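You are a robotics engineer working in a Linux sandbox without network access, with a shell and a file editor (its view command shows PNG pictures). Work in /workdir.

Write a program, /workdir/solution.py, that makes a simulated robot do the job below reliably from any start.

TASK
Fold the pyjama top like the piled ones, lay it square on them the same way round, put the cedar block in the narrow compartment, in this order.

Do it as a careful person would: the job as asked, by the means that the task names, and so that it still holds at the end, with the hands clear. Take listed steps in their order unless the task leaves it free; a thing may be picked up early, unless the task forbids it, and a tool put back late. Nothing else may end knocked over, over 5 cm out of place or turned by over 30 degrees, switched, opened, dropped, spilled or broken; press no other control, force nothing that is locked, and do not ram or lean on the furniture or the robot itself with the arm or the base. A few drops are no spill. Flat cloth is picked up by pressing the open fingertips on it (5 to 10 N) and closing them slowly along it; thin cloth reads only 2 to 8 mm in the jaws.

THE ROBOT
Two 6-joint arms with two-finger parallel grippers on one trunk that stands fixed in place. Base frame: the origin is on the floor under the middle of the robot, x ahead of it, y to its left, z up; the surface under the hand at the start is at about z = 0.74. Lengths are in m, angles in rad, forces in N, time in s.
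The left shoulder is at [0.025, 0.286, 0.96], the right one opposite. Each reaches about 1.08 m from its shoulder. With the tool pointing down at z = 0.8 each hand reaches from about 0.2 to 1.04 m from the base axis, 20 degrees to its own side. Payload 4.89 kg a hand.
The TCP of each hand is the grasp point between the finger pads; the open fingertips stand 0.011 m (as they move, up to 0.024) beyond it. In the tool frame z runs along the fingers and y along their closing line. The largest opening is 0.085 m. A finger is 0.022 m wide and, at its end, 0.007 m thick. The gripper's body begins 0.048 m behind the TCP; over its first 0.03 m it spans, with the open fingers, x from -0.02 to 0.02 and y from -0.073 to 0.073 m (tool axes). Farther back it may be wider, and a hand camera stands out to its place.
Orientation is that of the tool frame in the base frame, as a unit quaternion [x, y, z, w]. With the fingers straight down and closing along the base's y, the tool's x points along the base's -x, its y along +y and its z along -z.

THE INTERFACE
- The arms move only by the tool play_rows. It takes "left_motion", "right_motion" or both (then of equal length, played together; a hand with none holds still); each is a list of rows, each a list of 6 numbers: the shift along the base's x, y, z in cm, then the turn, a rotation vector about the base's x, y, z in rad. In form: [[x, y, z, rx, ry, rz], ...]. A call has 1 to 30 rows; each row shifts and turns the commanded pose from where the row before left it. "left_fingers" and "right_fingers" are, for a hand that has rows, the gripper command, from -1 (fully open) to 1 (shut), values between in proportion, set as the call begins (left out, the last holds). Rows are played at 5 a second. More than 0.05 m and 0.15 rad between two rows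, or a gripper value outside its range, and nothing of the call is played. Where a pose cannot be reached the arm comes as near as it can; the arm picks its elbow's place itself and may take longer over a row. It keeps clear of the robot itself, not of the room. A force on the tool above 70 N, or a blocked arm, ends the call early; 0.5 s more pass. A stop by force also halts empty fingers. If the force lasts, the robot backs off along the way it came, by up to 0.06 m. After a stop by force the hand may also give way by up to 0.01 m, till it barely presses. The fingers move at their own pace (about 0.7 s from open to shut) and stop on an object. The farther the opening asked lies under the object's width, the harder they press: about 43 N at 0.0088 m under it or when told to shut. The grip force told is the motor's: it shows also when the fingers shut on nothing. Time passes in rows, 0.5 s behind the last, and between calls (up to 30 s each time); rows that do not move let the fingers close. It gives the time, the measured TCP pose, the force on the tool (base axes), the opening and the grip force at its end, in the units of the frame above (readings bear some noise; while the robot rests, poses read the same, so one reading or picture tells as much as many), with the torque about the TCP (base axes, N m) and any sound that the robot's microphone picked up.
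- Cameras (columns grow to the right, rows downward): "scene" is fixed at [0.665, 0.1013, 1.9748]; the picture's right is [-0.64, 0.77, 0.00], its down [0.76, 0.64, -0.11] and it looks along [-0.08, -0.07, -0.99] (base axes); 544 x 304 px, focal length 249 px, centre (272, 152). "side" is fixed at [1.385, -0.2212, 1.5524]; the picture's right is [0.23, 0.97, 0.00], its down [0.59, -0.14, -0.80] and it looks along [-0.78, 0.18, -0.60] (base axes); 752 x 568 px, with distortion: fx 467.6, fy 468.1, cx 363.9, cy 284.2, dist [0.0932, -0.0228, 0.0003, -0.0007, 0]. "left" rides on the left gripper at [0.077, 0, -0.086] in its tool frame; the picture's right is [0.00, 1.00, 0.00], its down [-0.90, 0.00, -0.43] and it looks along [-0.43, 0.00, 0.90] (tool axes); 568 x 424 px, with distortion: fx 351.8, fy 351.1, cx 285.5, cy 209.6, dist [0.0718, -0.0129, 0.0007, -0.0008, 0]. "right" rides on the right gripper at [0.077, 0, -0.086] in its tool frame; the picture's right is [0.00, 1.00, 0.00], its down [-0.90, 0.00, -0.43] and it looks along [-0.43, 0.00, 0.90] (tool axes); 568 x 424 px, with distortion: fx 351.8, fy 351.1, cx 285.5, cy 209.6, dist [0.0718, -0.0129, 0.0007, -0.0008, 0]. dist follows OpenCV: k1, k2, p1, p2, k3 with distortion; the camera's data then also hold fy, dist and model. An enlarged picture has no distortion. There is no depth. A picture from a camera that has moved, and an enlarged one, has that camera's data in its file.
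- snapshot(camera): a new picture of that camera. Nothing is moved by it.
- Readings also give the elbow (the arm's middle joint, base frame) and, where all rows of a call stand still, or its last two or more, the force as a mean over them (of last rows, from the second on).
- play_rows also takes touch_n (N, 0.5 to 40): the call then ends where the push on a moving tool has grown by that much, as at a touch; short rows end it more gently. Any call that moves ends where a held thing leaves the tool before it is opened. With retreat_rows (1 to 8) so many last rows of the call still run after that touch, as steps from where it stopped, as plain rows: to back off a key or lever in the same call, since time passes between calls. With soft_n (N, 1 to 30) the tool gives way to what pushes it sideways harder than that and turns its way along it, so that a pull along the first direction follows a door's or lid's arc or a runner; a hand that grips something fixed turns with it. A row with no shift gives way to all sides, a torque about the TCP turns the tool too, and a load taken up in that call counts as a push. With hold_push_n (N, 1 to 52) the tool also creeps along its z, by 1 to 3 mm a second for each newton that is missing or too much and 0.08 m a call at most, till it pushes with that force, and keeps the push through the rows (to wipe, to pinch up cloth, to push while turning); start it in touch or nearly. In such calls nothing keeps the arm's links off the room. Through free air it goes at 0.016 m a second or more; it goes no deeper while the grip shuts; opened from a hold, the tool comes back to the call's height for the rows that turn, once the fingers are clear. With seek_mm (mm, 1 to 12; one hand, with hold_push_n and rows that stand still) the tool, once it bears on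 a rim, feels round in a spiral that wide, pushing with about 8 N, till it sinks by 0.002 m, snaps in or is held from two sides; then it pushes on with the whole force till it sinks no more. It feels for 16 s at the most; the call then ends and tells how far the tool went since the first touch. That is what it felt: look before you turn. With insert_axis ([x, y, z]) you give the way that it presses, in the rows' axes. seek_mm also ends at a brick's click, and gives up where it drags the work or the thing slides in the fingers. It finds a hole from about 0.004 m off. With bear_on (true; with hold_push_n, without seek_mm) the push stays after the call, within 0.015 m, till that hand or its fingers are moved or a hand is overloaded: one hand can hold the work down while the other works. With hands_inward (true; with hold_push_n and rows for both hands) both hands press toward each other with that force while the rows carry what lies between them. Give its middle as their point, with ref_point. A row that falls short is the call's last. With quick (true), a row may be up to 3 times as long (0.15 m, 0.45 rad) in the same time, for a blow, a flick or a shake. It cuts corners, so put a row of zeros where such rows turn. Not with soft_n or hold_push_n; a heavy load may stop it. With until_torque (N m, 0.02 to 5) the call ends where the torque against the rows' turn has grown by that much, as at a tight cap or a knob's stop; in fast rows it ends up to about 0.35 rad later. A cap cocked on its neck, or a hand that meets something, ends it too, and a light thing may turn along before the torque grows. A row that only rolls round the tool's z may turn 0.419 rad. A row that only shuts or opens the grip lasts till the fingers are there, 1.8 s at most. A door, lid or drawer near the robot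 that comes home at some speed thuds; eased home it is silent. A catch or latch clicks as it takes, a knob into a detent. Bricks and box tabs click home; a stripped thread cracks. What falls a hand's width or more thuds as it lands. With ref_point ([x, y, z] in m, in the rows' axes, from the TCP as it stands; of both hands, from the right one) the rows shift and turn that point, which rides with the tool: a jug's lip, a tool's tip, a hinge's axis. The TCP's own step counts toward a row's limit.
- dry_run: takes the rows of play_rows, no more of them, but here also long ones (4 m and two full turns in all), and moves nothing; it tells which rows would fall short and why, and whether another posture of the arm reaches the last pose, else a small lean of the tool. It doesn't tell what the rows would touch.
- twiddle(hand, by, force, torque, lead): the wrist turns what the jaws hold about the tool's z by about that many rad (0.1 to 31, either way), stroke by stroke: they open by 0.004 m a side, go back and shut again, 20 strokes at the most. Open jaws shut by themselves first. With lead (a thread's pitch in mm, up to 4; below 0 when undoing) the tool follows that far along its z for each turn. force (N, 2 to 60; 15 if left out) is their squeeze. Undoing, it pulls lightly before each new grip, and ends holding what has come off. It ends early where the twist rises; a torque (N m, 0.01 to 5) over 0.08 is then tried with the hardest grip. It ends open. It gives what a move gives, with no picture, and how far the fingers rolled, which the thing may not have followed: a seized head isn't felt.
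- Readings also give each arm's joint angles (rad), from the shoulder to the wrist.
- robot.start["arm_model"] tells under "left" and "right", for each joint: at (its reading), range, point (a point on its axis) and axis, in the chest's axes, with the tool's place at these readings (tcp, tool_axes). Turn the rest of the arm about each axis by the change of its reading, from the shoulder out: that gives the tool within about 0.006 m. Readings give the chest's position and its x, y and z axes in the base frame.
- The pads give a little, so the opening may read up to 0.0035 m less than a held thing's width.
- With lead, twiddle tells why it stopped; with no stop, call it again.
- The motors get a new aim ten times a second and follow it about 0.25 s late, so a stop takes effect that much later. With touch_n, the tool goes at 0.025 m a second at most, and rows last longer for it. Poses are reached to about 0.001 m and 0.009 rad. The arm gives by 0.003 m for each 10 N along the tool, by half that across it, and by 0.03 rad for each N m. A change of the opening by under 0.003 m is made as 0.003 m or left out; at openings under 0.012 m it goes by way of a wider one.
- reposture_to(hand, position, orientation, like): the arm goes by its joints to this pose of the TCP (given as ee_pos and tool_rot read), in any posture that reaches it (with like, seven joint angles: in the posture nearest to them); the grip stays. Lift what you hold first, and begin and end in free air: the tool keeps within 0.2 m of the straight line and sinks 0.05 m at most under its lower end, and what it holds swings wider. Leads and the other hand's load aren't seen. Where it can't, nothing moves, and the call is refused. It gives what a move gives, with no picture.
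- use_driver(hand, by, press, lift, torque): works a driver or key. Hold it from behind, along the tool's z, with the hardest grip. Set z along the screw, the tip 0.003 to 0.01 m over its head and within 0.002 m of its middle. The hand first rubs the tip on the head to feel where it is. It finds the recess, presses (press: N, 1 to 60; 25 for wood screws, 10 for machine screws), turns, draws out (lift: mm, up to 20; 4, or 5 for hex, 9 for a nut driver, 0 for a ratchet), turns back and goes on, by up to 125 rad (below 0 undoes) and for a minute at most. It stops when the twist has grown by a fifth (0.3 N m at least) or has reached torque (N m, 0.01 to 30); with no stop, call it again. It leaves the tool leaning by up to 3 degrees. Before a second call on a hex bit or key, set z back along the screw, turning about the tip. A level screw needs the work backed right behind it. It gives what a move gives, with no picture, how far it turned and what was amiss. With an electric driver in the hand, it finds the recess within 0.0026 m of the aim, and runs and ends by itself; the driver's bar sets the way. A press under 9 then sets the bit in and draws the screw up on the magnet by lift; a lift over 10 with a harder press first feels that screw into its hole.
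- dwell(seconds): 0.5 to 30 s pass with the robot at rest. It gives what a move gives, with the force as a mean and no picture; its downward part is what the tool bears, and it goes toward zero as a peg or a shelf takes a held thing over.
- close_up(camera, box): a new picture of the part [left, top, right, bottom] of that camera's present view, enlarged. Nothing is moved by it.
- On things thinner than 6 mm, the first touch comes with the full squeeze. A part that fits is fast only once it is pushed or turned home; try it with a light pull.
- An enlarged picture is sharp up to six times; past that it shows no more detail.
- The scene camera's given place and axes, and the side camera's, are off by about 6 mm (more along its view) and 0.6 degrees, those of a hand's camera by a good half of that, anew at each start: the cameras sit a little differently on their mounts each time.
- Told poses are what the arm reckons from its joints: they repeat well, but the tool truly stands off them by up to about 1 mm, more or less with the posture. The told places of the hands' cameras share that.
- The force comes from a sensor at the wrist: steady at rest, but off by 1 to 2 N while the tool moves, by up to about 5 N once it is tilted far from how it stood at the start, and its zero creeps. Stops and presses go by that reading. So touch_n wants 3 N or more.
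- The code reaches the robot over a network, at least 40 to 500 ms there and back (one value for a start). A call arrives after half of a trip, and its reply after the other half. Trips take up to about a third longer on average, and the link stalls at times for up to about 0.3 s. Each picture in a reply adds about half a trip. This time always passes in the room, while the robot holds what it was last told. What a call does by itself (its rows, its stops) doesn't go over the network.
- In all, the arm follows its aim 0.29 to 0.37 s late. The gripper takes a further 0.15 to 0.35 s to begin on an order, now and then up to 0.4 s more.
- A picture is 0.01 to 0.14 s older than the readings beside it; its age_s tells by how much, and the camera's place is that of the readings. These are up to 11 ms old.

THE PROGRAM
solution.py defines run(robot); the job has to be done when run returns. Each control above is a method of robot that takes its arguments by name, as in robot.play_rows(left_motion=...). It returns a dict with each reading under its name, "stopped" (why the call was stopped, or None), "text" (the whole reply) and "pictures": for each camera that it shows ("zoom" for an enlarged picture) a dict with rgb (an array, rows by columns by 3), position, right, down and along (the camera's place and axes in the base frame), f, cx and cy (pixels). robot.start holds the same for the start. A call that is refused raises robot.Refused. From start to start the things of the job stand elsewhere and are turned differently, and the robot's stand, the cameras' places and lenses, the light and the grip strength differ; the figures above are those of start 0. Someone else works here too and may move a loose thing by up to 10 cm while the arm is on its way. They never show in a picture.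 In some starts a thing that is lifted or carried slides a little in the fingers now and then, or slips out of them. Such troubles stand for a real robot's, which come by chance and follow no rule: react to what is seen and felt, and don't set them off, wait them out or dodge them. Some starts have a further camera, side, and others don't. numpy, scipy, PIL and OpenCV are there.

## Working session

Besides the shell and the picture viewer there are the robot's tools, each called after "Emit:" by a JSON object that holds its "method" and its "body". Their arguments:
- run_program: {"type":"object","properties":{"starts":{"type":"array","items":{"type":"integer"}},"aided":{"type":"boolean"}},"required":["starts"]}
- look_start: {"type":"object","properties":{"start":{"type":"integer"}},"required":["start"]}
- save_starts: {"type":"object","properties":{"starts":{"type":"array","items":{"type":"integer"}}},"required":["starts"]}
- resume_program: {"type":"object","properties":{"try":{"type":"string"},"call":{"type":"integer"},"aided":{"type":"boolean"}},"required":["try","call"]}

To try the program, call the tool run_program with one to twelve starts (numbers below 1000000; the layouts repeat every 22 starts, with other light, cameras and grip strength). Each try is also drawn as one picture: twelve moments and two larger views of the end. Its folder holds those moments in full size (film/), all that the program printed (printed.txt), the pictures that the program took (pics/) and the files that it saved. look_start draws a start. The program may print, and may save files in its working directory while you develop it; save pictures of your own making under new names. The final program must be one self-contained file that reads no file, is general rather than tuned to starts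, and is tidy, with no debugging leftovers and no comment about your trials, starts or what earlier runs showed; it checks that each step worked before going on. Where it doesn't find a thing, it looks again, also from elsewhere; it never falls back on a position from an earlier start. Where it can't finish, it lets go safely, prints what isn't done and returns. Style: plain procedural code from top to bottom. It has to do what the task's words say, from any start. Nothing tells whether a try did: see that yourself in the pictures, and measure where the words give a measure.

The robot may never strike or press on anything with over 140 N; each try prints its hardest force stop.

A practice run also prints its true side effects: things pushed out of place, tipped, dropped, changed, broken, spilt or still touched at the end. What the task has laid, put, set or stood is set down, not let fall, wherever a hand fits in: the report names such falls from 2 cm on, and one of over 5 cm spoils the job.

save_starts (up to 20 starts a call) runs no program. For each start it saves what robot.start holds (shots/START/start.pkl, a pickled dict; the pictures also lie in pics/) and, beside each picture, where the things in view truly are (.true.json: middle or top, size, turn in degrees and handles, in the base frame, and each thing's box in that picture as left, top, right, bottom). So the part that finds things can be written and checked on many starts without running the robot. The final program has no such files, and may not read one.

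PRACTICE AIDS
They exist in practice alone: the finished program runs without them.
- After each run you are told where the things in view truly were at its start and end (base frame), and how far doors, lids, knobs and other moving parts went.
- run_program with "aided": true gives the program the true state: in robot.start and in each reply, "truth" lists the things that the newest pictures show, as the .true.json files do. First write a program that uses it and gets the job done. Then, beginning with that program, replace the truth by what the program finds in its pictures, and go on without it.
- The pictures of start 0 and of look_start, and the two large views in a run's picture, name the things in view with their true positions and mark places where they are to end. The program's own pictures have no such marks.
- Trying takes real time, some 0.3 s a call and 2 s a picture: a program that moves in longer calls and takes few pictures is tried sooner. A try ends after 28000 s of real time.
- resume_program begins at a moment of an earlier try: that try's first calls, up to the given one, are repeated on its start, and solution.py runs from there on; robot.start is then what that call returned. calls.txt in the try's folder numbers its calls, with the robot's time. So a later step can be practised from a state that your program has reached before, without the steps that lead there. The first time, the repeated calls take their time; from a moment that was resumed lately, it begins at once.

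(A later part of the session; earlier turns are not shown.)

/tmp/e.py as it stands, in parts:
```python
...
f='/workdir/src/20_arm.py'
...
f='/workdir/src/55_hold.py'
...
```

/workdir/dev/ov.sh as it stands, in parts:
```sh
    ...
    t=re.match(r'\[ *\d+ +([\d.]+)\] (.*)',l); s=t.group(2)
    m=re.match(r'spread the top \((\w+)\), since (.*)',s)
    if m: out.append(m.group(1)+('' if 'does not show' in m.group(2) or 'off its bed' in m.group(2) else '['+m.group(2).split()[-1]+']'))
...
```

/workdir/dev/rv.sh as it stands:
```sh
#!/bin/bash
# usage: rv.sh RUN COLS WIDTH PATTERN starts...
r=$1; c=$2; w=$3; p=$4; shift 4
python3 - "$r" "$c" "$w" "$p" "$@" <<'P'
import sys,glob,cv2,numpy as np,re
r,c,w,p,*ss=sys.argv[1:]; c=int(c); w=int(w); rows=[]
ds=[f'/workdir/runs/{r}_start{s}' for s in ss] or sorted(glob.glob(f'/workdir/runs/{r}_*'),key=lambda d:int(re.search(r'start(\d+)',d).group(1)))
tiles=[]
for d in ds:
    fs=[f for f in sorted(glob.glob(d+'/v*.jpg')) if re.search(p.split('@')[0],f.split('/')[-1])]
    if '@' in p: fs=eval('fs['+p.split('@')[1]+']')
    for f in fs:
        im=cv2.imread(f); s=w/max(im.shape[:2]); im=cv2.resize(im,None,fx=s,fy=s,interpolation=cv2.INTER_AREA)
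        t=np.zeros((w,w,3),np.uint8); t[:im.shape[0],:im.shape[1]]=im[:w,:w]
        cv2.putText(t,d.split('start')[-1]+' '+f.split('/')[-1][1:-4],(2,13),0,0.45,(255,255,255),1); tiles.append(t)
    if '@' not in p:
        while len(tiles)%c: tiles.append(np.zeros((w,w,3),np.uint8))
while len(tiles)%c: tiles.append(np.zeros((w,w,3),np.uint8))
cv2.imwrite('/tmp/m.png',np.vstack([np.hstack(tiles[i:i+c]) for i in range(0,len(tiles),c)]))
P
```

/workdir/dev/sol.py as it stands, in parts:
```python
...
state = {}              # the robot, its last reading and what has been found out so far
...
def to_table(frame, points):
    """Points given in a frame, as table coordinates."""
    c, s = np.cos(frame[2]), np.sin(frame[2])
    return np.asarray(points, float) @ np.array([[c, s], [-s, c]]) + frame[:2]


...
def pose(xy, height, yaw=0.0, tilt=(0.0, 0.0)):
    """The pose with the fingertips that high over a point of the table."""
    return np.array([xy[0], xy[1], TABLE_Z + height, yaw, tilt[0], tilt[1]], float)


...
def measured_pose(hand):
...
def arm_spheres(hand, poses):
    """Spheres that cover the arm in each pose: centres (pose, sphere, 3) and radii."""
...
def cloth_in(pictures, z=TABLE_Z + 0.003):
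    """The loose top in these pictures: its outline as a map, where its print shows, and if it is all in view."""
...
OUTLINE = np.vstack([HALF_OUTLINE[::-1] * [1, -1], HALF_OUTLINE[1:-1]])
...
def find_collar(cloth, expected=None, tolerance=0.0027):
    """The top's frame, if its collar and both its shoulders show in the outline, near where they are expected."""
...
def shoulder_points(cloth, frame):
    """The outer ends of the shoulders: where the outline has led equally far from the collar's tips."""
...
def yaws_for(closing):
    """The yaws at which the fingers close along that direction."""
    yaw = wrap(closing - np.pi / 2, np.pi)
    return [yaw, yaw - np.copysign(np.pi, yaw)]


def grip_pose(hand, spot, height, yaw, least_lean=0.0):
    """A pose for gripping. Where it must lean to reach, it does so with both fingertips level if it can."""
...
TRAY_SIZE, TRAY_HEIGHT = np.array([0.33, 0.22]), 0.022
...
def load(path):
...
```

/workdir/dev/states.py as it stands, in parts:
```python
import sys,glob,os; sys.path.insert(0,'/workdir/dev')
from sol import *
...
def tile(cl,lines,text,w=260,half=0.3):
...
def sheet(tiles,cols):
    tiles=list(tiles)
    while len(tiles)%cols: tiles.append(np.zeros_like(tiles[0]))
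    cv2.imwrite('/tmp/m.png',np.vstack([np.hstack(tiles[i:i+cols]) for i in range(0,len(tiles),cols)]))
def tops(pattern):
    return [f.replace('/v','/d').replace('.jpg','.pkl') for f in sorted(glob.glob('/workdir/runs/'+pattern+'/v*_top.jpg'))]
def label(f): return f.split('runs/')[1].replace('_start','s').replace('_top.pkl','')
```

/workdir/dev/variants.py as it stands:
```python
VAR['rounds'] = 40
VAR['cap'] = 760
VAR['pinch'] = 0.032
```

View /tmp/m.png

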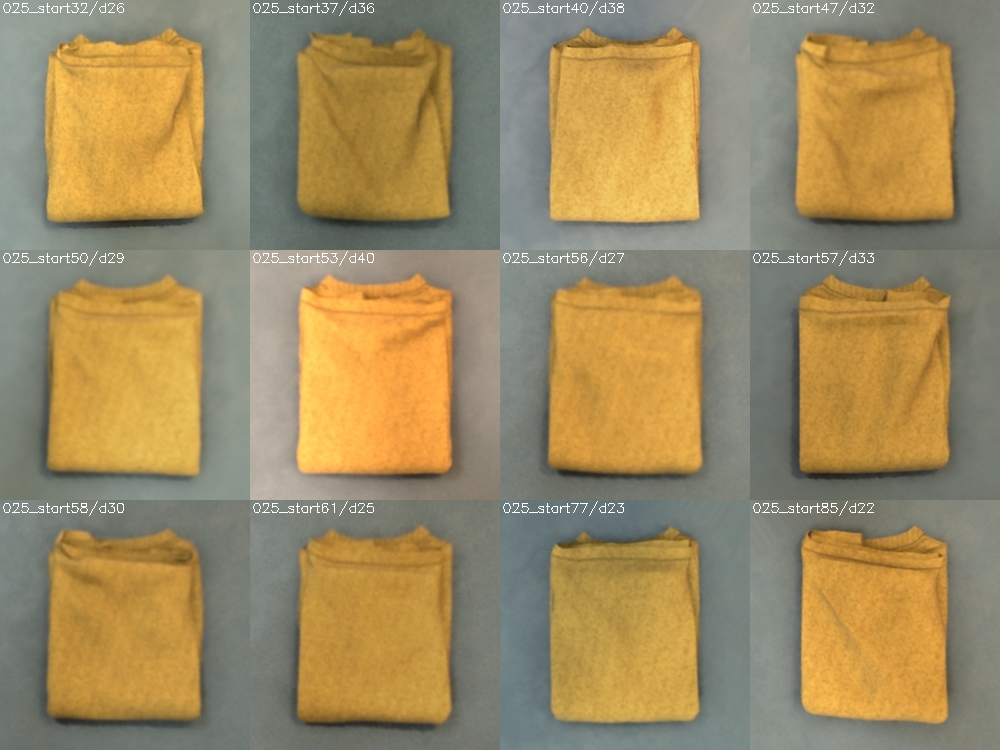

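```bash
cd /workdir; tail -17 runs/025_start61/log.txt | cut -c1-200; grep -n -B8 -A6 "held thing" runs/025_start53/log.txt | cut -c1-220; tail -14 runs/025_start53/log.txt | cut -c1-200
```

```text
[1872 363.4] block l z-1.9 w61.9 F[-0.1, -0.4, 0.4]
[1873 364.8] block l z35.8 w61.9 F[0.0, 0.6, -0.3]
[1873 364.8] once more: the cedar block is not in the fingers
[1878 371.2] fit [ 0.8173  0.3394 -0.027 ] [0.0009 0.0012 0.0021] [0.001]
[1880 373.6] block [0.9198 0.5026 1.1071] [0.0707 0.042 ]
[1883 376.3] block [0.9209 0.5041 1.1247] [0.0745 0.0388]
[1887 382.9] block l z4.6 w37.9 F[-0.7, -0.1, 0.6]
[1889 384.3] block l z42.4 w37.9 F[0.3, 0.2, -0.6]
[1896 390.9] set True l z4.5 w37.9 F[0.2, 0.4, 1.4]
[1900 396.5] fit [ 0.8164  0.3388 -0.0281] [0.0008 0.0011 0.0017] [0.0008]
[1903 398.8] block [ 0.9218  0.5039 -0.037 ] [0.0727 0.0385]
[1905 402.4] block [0.921 0.505 0.   ] [0.07  0.042]
[1910 408.4] block l z-2.4 w70.1 F[-0.6, 0.5, 0.6]
[1911 409.8] block l z35.9 w70.1 F[-0.2, 0.8, -0.8]
[1920 418.0] set True l z8.4 w70.1 F[-0.5, 0.0, 1.2]
[1925 422.8] block [ 0.693   0.342  -1.5708] [0.072 0.042]
[1927 425.9] the hands are at rest
57-[ 747 154.8] pressed r z0.2 w31.8 F[0.2, 0.5, 2.4]
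58-[ 793 161.2] pinched r z0.4 w5.3 F[-1.3, -0.3, 8.4]
59-[ 806 163.1] lifted r z12.5 w4.9 F[-0.1, 0.1, -0.1]
60-[ 890 177.8] spread the top (draw), since its collar does not show
61-[ 897 182.7] top: 0.428 long, 0.062 m2, collar 5.1 {'top_z': 0.798, 'lies_open': 0.42}
62-[ 917 193.7] pressed r z1.1 w32.5 F[0.4, -0.5, 2.3]
63-[ 957 200.1] pinched r z1.2 w4.9 F[1.9, 0.2, 7.4]
64-[ 981 201.9] lifted r z13.3 w4.6 F[0.4, -0.8, -0.2]
65:[1039 205.3] once more: stopped in row 13 (right hand): the held thing left the tool; the commanded pose is now the measured one
66-[1039 205.3] was ['draw']
67-[1057 209.4] top: 0.301 long, 0.035 m2, collar 3.4 {'top_z': 0.825, 'lies_open': 0.24}
68-[1087 220.3] pressed r z2.5 w32.9 F[-0.9, -0.6, 5.8]
69-[1126 222.8] pinched r z3.0 w3.8 F[1.3, 0.2, 8.2]
70-[1140 224.6] lifted r z15.5 w3.5 F[0.2, -0.1, 0.1]
71-[1240 240.4] spread the top (draw), since its collar does not show
[3045 798.0] {'table': (array([ 0.595 , -0.12  , -1.5708]), array([1.228, 0.794])), 'tray': (array([ 0.7595,  0.2345, -0.0684]), array([0.3719, 0.2394])), 'block': (array([ 0.7218,  0.4255, -0.5586]),
[3048 801.8] {'table': (array([ 0.595 , -0.12  , -1.5708]), array([1.228, 0.794])), 'tray': (array([ 0.7577,  0.2406, -0.0392]), array([0.3709, 0.2384])), 'block': (array([ 0.7217,  0.4252, -0.5667]),
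[3053 807.3] {'table': (array([ 0.596 , -0.118 , -1.5708]), array([1.236, 0.796])), 'tray': (array([ 0.758 ,  0.2385, -0.0454]), array([0.3708, 0.2385])), 'block': (array([ 0.7212,  0.4256, -0.5633]),
[3057 811.9] {'table': (array([ 0.596 , -0.118 , -1.5708]), array([1.236, 0.796])), 'tray': (array([ 0.758 ,  0.2385, -0.0454]), array([0.3709, 0.2385])), 'block': (array([ 0.7212,  0.4256, -0.5633]),
[3057 811.9] fetching the top from the tray
[3082 828.6] pressed l z52.9 w29.7 F[-0.2, -0.1, 4.3]
[3112 835.0] pinched l z50.3 w3.2 F[0.7, 0.3, 7.0]
[3120 836.8] lifted l z62.0 w2.8 F[0.6, -0.2, 0.4]
[3174 859.3] {'table': (array([ 0.595 , -0.121 , -1.5708]), array([1.23, 0.79])), 'tray': (array([ 0.7437,  0.2422, -0.0713]), array([0.3403, 0.2257])), 'top': (array([ 0.5653, -0.1854,  0.2337]), arr
[3174 859.3] not yet: the top would not lie flat
[3174 859.3] the top did not come to lie neatly on the pile
[3176 863.1] not done: the top is not lying folded on the pile
[3176 863.1] not done: the cedar block is not in the narrow compartment
[3176 863.1] the hands are at rest
```

```bash
cd /workdir; bash dev/rv.sh 025 8 170 'top@:' 40 47; cp /tmp/m.png /tmp/m1.png; python3 -c "
import cv2; print(cv2.imread('/tmp/m1.png').shape)"
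```

```text
(850, 1360, 3)
```

View /tmp/m1.png

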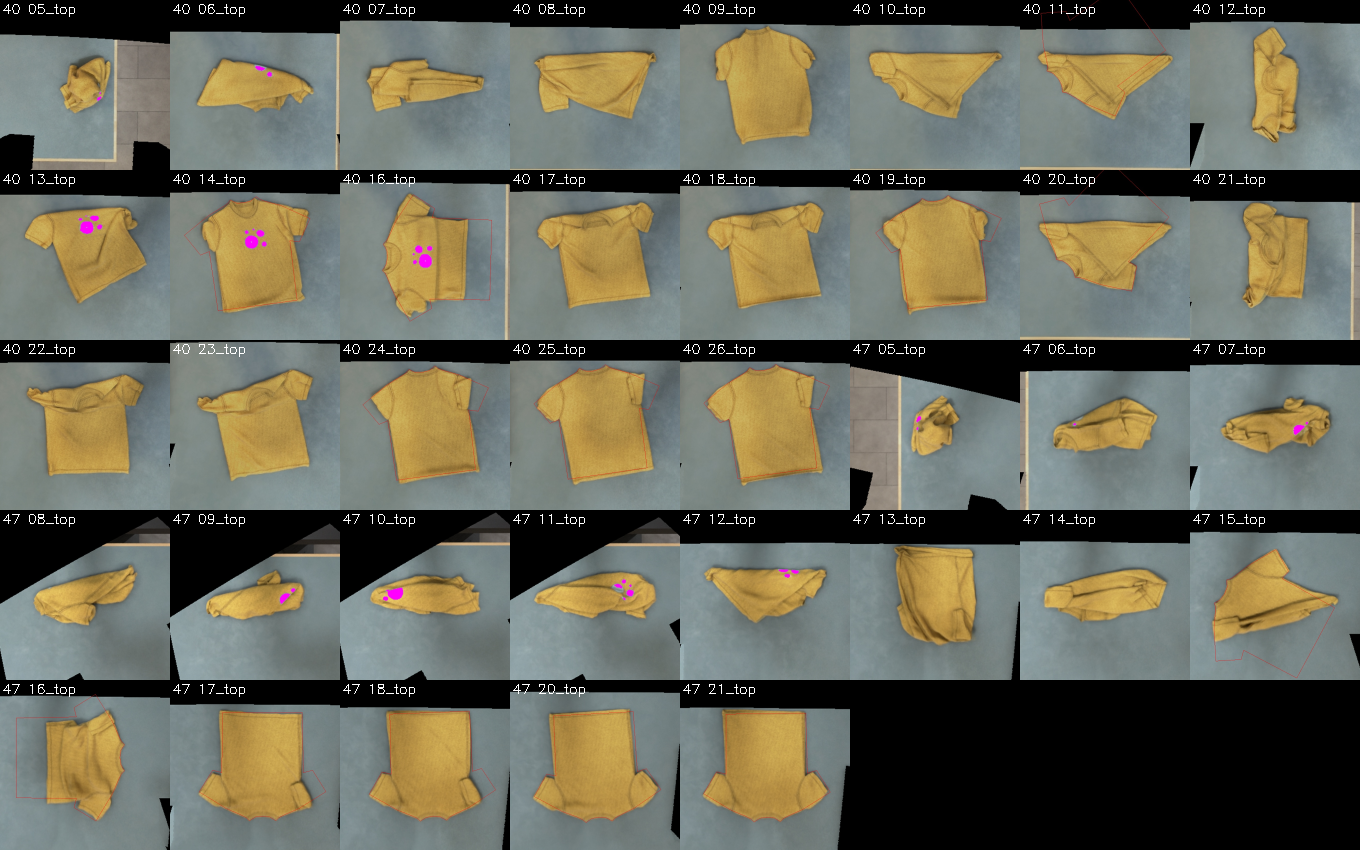

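```bash
cd /workdir; grep -E "top: |spread the|lifted|taut|body|grips" runs/025_start40/log.txt | sed -n 16,200p | sed -E 's/F\[[^]]*\]//g; s/\{.top_z.*//; s/array//g' | cut -c7-190 | head -90
```

```text
 75.9] top: 0.453 long, 0.058 m2, collar 3.6 
 95.9] lifted r z11.7 w4.3 
112.3] spread the top (draw), since its collar does not show
116.0] top: 0.452 long, 0.054 m2, collar 5.4 
116.0] grips [0.03466832138494089] 0 {'left': ([ 0.574,  0.27 ,  0.74 ,  1.309, -0.   ,  0.   ]), 'right': ([ 0.57 , -0.148,  0.74 , -1.309,  0.   ,  0.   ])}
133.4] lifted l z15.3 w4.3  r z14.6 w3.2 
140.0] taut 0.4646804258389617 [0.0043, 0.0032]
149.0] spread the top (ends), since its collar does not show
152.4] top: 0.480 long, 0.089 m2, collar 4.3 
152.4] grips [0.020062910989532102] 0 {'left': ([ 0.548 ,  0.236 ,  0.74  , -0.2618, -0.    , -0.    ]), 'right': ([ 0.762 ,  0.16  ,  0.7407,  1.309 ,  0.058 , -0.0155])}
165.4] lifted l z15.2 w2.7  r z11.0 w2.4 
172.8] taut 0.25666504055492273 [0.0027, 0.0024]
181.6] spread the top (hem), since its collar does not show
185.7] top: 0.484 long, 0.131 m2, collar 3.1 
185.7] grips [0.02753813413658352] 0 {'left': ([ 0.726 ,  0.162 ,  0.74  , -1.5708, -0.    , -0.    ]), 'right': ([ 0.428 , -0.176 ,  0.74  ,  1.0472,  0.    , -0.    ])}
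204.9] lifted l z13.1 w3.2  r z13.4 w2.7 
211.7] taut 0.5013670031503713 [0.0032, 0.0027]
221.2] spread the top (ends), since its collar does not show
225.1] top: 0.514 long, 0.080 m2, collar 3.8 
225.1] grips [0.035673131886028955] 0 {'left': ([ 0.55  ,  0.232 ,  0.74  ,  0.5236,  0.    , -0.    ]), 'right': ([ 0.6   , -0.232 ,  0.74  , -1.0472, -0.    , -0.    ])}
241.8] lifted l z13.5 w3.5  r z13.4 w4.1 
248.4] taut 0.5124127442034774 [0.0035, 0.0035]
256.5] spread the top (ends), since its collar does not show
259.3] top: 0.518 long, 0.073 m2, collar 3.0 
259.3] body [ 0.4626  0.0025  0.4585 -0.0152] cuffs [ 0.0008  0.115   0.1947 -0.1888] skew -0.421 cover 0.609 gaps -2.9 11.8
259.3] grips [-0.14134106852875433] 0 {'left': ([ 0.741 , -0.0403,  0.74  , -2.5144,  0.    , -0.    ]), 'right': ([ 0.5697, -0.142 ,  0.74  ,  0.1272,  0.    , -0.    ])}
275.5] lifted l z12.0 w1.9  r z18.0 w2.4 
286.5] taut 0.33924285106015983 [0.0019, 0.0024]
295.8] spread the top (shoulders), since it is not drawn out
301.3] top: 0.444 long, 0.059 m2, collar 1000.0 
301.3] grips [0.022534029481036787] 0 {'left': ([ 0.655,  0.056,  0.74 ,  0.   ,  0.   , -0.   ]), 'right': ([ 0.345,  0.064,  0.74 ,  0.   ,  0.   , -0.   ])}
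319.1] lifted l z18.9 w2.7  r z11.9 w2.7 
325.9] taut 0.34026010132025303 [0.0024, 0.0027]
335.2] spread the top (shoulders), since its collar does not show
339.1] top: 0.482 long, 0.104 m2, collar 6.4 
339.1] grips [0.03300355192263856] 0 {'left': ([ 0.496 ,  0.218 ,  0.74  ,  0.7854,  0.    , -0.    ]), 'right': ([ 0.624 , -0.026 ,  0.74  , -1.0472,  0.    ,  0.    ])}
357.0] lifted l z12.6 w2.7  r z12.0 w4.1 
364.1] taut 0.303786353154463 [0.0027, 0.0041]
372.8] spread the top (hem), since its collar does not show
376.3] top: 0.508 long, 0.134 m2, collar -0.4 
376.3] body [ 0.4258  0.1568  0.4173 -0.1568] cuffs [ 0.1031  0.2367  0.0983 -0.1808] skew 0.058 cover 1.000 gaps -7.8 3.9
376.3] grips [-0.09949403429153657] 0 {'left': ([ 0.3789,  0.1295,  0.74  , -1.4368, -0.    , -0.    ]), 'right': ([ 0.4389, -0.1725,  0.74  , -1.4368,  0.    ,  0.    ])}
394.6] lifted l z12.7 w2.4  r z13.1 w2.7 
401.9] taut 0.3393130540132407 [0.0024, 0.0027]
411.1] spread the top (shoulders), since its front is up
417.3] top: 0.474 long, 0.109 m2, collar -0.3 
417.3] body [ 0.3236  0.1549  0.3161 -0.1549] cuffs [ 0.0962  0.2472  0.1102 -0.2253] skew -0.006 cover 0.785 gaps -4.8 1.9
417.3] grips [0.022719336824039413] 0 {'left': ([ 0.6603,  0.067 ,  0.74  , -0.0261, -0.    , -0.    ]), 'right': ([ 0.3443,  0.066 ,  0.74  , -0.0261, -0.    , -0.    ])}
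434.4] lifted l z13.7 w3.5  r z12.5 w3.5 
441.2] taut 0.3380299306194947 [0.0035, 0.0035]
450.3] spread the top (shoulders), since its front is up
454.2] top: 0.505 long, 0.125 m2, collar 1000.0 
454.2] grips [0.03431681469282041] 0 {'left': ([ 0.6228,  0.172 ,  0.74  , -1.4208, -0.    , -0.    ]), 'right': ([ 0.661 , -0.1031,  0.74  , -1.4208,  0.    ,  0.    ])}
471.0] lifted l z12.6 w2.4  r z11.8 w3.5 
472.9] taut 0.30123592857936177 [0.0024, 0.0035]
479.7] spread the top (smooth), since its collar does not show
483.2] top: 0.508 long, 0.124 m2, collar 1000.0 
483.2] grips [0.03693515072816901] 0 {'left': ([ 0.718,  0.184,  0.74 , -1.309, -0.   , -0.   ]), 'right': ([ 0.774, -0.1  ,  0.74 ,  0.   ,  0.   , -0.   ])}
499.9] lifted l z12.6 w3.5  r z11.9 w2.7 
507.9] taut 0.3062357807540704 [0.0035, 0.0027]
516.7] spread the top (hem), since its collar does not show
520.9] top: 0.496 long, 0.135 m2, collar -1.1 
520.9] body [ 0.4231  0.1492  0.4385 -0.1492] cuffs [ 0.1068  0.1915  0.1015 -0.2129] skew -0.007 cover 1.000 gaps -4.3 2.3
520.9] grips [0.031131003156261595] 0 {'left': ([ 0.738 ,  0.162 ,  0.74  ,  0.2618,  0.    , -0.    ]), 'right': ([ 0.45  , -0.196 ,  0.74  ,  0.7854,  0.    , -0.    ])}
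539.0] lifted l z13.9 w4.9  r z13.5 w4.9 
546.4] taut 0.5107239377731343 [0.0043, 0.0049]
555.3] spread the top (ends), since a sleeve is not spread
558.9] top: 0.512 long, 0.084 m2, collar 1.0 
558.9] body [ 0.4087 -0.0522  0.4313 -0.0866] cuffs [ 0.0112  0.1986  0.1703 -0.2037] skew -0.242 cover 0.673 gaps -4.5 3.7
558.9] grips [-0.11214720346396223] 0 {'left': ([ 0.778 ,  0.0235,  0.74  , -2.327 ,  0.    , -0.    ]), 'right': ([ 0.5693, -0.2178,  0.74  , -2.327 ,  0.    , -0.    ])}
577.6] lifted l z11.6 w2.4  r z15.5 w1.9 
585.7] taut 0.34107891316452205 [0.0024, 0.0019]
593.8] spread the top (shoulders), since its front is up
597.0] top: 0.414 long, 0.078 m2, collar 1000.0 
597.0] grips [0.025727521498121353] 0 {'left': ([ 0.345,  0.074,  0.74 ,  0.   ,  0.   , -0.   ]), 'right': ([ 0.655,  0.076,  0.74 ,  0.   ,  0.   , -0.   ])}
610.5] lifted l z14.3 w2.7  r z13.8 w2.7 
617.5] taut 0.34090653457308134 [0.0024, 0.0027]
626.4] spread the top (shoulders), since its collar does not show
630.0] top: 0.505 long, 0.118 m2, collar 1000.0 
630.0] grips [0.03431681469282041] 0 {'left': ([ 0.6448,  0.1594,  0.74  , -1.4208, -0.    , -0.    ]), 'right': ([ 0.651 , -0.1111,  0.74  , -1.4208,  0.    ,  0.    ])}
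642.2] lifted l z13.1 w2.4  r z12.4 w1.9 
643.8] taut 0.2934237357784647 [0.0024, 0.0019]
650.4] spread the top (smooth), since its collar does not show
654.1] top: 0.507 long, 0.119 m2, collar 1000.0 
654.1] grips [0.03392948690310652] 0 {'left': ([ 0.774 ,  0.162 ,  0.74  , -1.5708, -0.    , -0.    ]), 'right': ([ 0.826, -0.122,  0.74 , -1.309,  0.   ,  0.   ])}
671.6] lifted l z11.9 w4.3  r z11.7 w4.1 
679.2] taut 0.30981145554912703 [0.0043, 0.0035]
688.9] spread the top (hem), since its collar does not show
692.6] top: 0.507 long, 0.133 m2, collar -1.1 
692.6] body [ 0.4309  0.1559  0.4277 -0.1559] cuffs [ 0.0764  0.181   0.0868 -0.2123] skew 0.027 cover 1.000 gaps -4.5 2.0
```

```bash
cd /workdir; cat > /tmp/vh.py <<'E'
import sys,glob,re; sys.path.insert(0,'/workdir/dev')
from states import *
tiles=[]
for d in sorted(glob.glob('/workdir/runs/02[2-5]_start*')):
    L=open(d+'/log.txt').read().splitlines(); fs=[f.replace('/v','/d').replace('.jpg','.pkl') for f in sorted(glob.glob(d+'/v*_top.jpg'))]
    k=-1; last=None
    for l in L:
        m=re.search(r'spread the top \((\w+)\)',l)
        if m: last=m.group(1)
        if 'once more' in l: last='trouble'
        m=re.search(r'top: ([\d.]+) long, ([\d.]+) m2, collar ([-\d.]+)',l)
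        if m:
            k+=1
            if last=='hem' and float(m.group(3))>2.7 and k<len(fs):
                cl=cloth_in(load(fs[k])); c=find_collar(cl,state['bed'],0.02)
                tiles.append(tile(cl,[to_table(c,OUTLINE),shoulder_points(cl,c)] if c is not None else [],label(fs[k])+'\n%s %s'%(m.group(2),m.group(3)),200))
print(len(tiles)); sheet(tiles,6)
E
python3 /tmp/vh.py
```

```text
11
```

View /tmp/m.png

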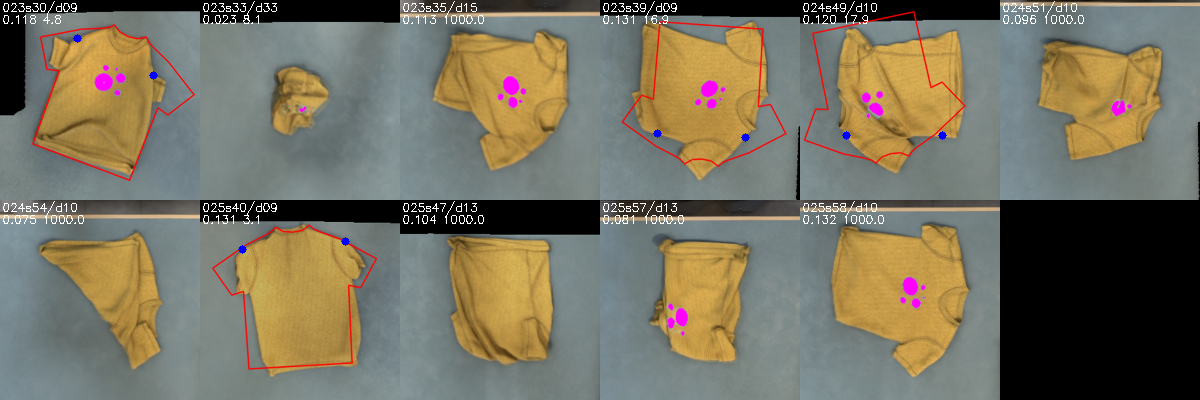

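```bash
cd /workdir; sed -i 's/c=find_collar(cl,state\[.bed.\],0.02)/c=find_collar(cl,None,0.02)/; s/%(m.group(2),m.group(3))/%(m.group(2),round(1000*cl["misfit"],1))/' /tmp/vh.py; sed -i "s/if last=='hem' and float(m.group(3))>2.7/if last in ('hem','shoulders','smooth') and float(m.group(3))>2.7/" /tmp/vh.py; sed -i "s/label(fs\[k\])+/label(fs[k])+' '+last+/; s/,200))/,170))/; s/sheet(tiles,6)/sheet(tiles,8)/" /tmp/vh.py; python3 /tmp/vh.py
```

```text
69
```

View /tmp/m.png

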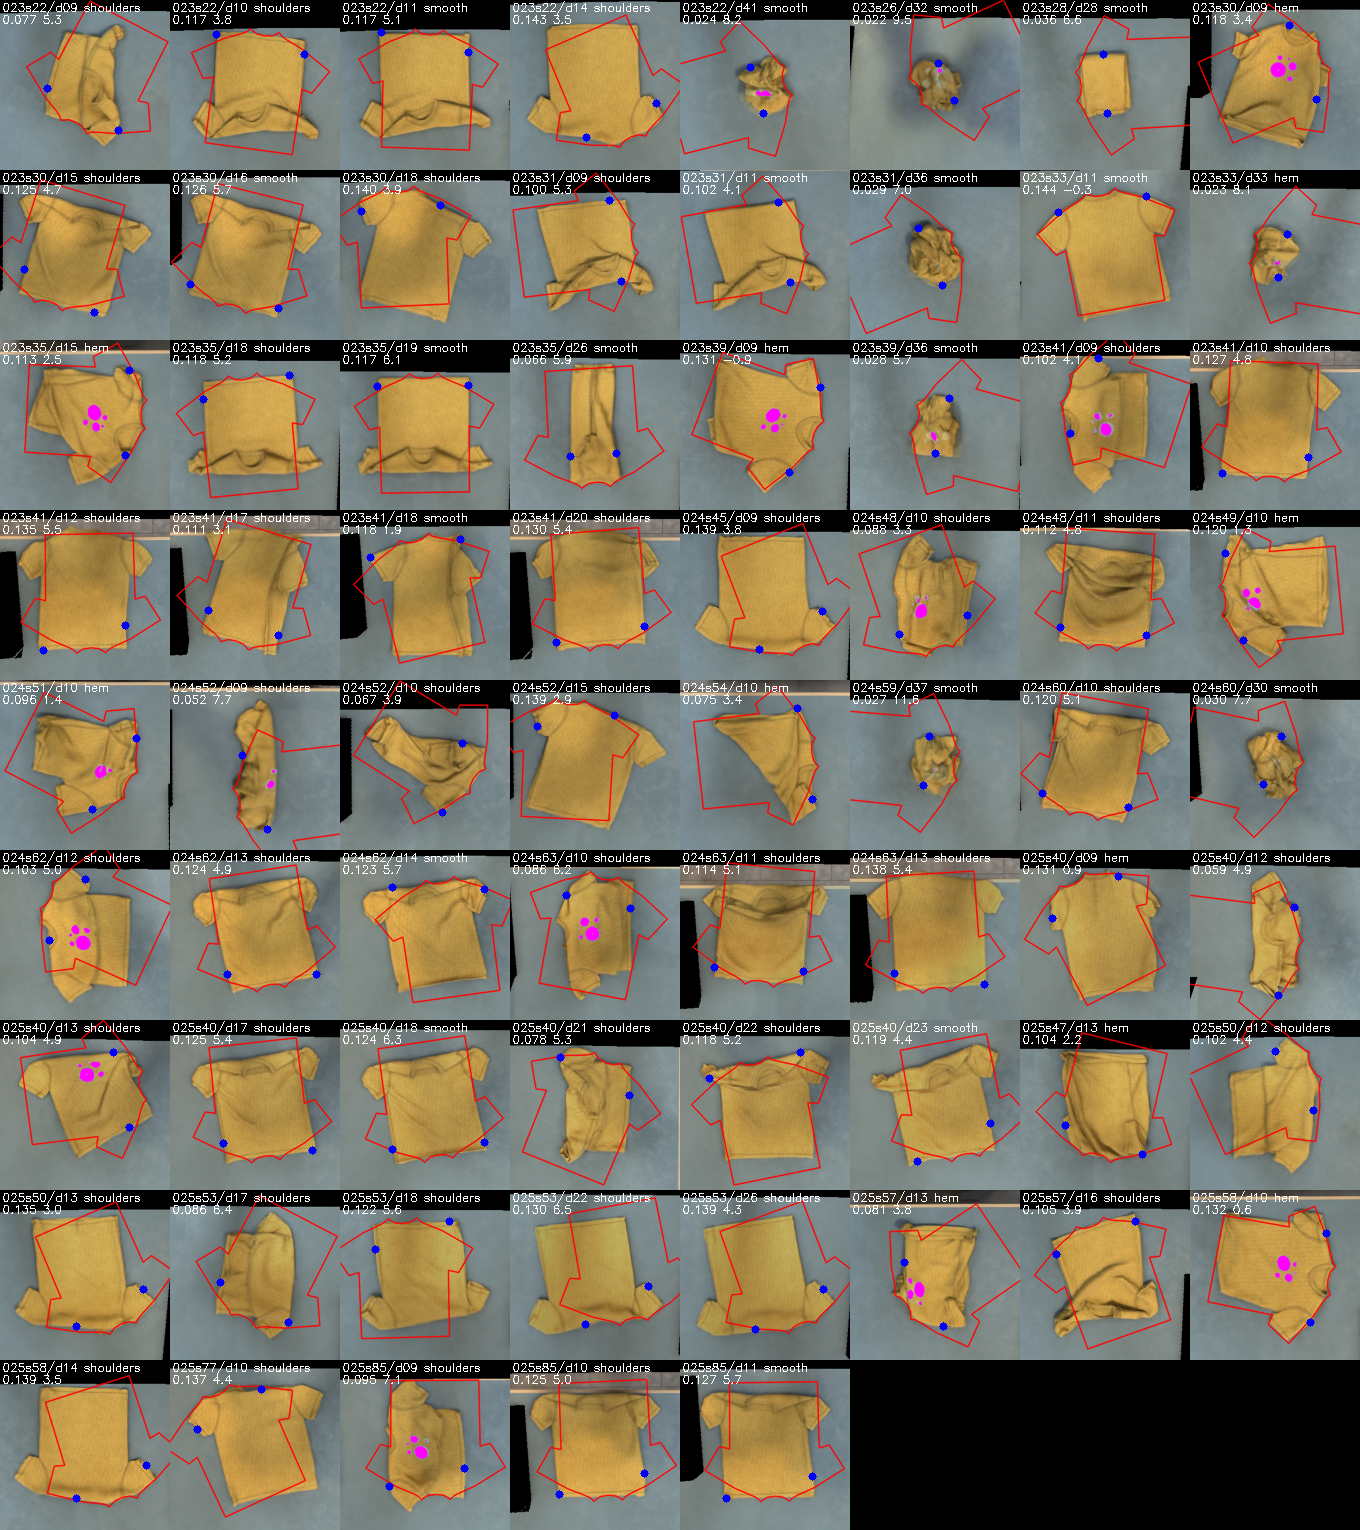

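```bash
cd /workdir; bash dev/rv.sh 025 6 230 'top|fold|carry|done@-6:' 85 58 ; grep -E "body|widths|fold look|landed|lifted" runs/025_start85/log.txt | tail -14 | sed -E 's/F\[[^]]*\]//g; s/\{.top_z.*//; s/array//g' | cut -c7-190
```

```text
212.1] lifted l z11.9 w2.1  r z11.2 w2.1 
237.0] lifted l z11.6 w3.6  r z11.7 w4.8 
254.8] body [ 0.439   0.1458  0.4381 -0.1458] cuffs [ 0.118   0.2393  0.0779 -0.2006] skew 0.042 cover 1.000 gaps -2.8 2.6
269.4] lifted l z11.2 w5.3  r z13.9 w3.2 
273.6] landed l z11.9 w5.3  r z12.3 w2.7 
279.7] fold look True [ 0.0014 -0.0028] -0.038538700326697616 
279.7] widths [0.0677] [0.0807]
294.5] lifted l z13.5 w3.2  r z10.3 w3.2 
298.5] landed l z15.3 w3.2  r z15.5 w3.2 
304.6] fold look True [-0.0005 -0.0003] -0.03141271008749246 
304.6] widths [0.0658 0.0845] [0.0768 0.0899]
315.5] lifted l z14.4 w2.3  r z14.1 w2.3 
321.1] landed l z22.2 w2.3  r z22.1 w2.3 
348.6] lifted l z17.5 w4.0  r z17.3 w3.6 
```

View /tmp/m.png

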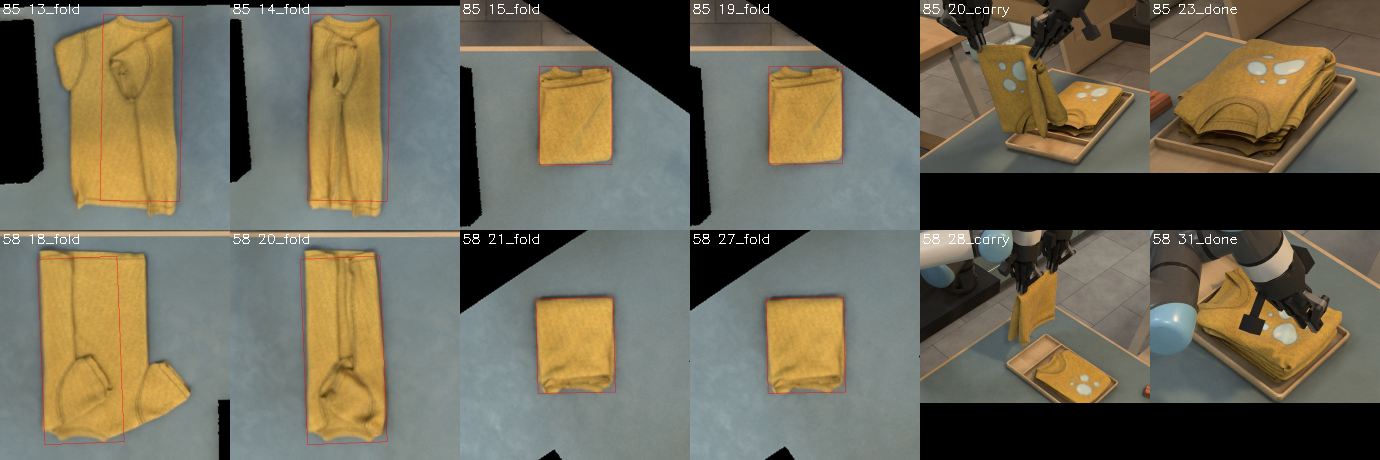

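```bash
cd /workdir; python3 - <<'E'
import sys; sys.path.insert(0,'/workdir/dev')
from sol import *
load('/workdir/runs/025_start77/d25_tray.pkl'); r=state['reading']
print(r['left_elbow'], r['right_elbow'], r['left_joint angles'])
tray=np.array([0.473,-0.4853,3.0773]); rim=(0.004-TRAY_SIZE[0]/2,0)
g=grip_pose('right',to_table(tray,rim),0.011,yaws_for(tray[2])[0]); print(g)
L=measured_pose('left')[None]
for dz in (0.2,0.11,0.06,0.02,0):
    p=(g+[0,0,dz,0,0,0])[None]
    (a,ra),(b,rb)=arm_spheres('left',L),arm_spheres('right',p)
    D_=np.linalg.norm(a[0][:,None]-b[0][None],axis=-1)-ra[:,None]-rb
    i,j=np.unravel_index(D_.argmin(),D_.shape); print(dz,D_.min().round(3),i,j,a[0][i],b[0][j])
for dz in (0.11,0.06,0.034,0):
    p=pose((0.412,-0.665),dz,1.18)[None]
    (a,ra),(b,rb)=arm_spheres('left',L),arm_spheres('right',p)
    D_=np.linalg.norm(a[0][:,None]-b[0][None],axis=-1)-ra[:,None]-rb
    i,j=np.unravel_index(D_.argmin(),D_.shape); print(dz,D_.min().round(3),i,j,a[0][i],b[0][j])
E
```

```text
[0.2029, 0.147, 1.253] [0.1381, -0.4431, 1.3769] [1.065, 0.81, 0.0, 1.038, 2.108, 1.417, -0.522]
[ 0.6337 -0.4956  0.751   1.5065 -0.      0.    ]
0.2 0.078 11 31 [ 0.3217 -0.3143  1.2169] [ 0.2039 -0.3291  1.3722]
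0.11 0.047 11 31 [ 0.3217 -0.3143  1.2169] [ 0.2445 -0.344   1.3588]
0.06 0.027 11 31 [ 0.3217 -0.3143  1.2169] [ 0.2733 -0.3546  1.3461]
0.02 0.011 11 31 [ 0.3217 -0.3143  1.2169] [ 0.2987 -0.3639  1.3325]
0 0.004 11 31 [ 0.3217 -0.3143  1.2169] [ 0.3119 -0.3688  1.3244]
0.11 0.106 11 31 [ 0.3217 -0.3143  1.2169] [ 0.1801 -0.3544  1.3844]
0.06 0.092 6 15 [ 0.3196 -0.3735  1.0259] [ 0.3259 -0.5546  1.068 ]
0.034 0.088 6 15 [ 0.3196 -0.3735  1.0259] [ 0.3259 -0.5546  1.042 ]
0 0.088 6 15 [ 0.3196 -0.3735  1.0259] [ 0.3259 -0.5546  1.008 ]
```

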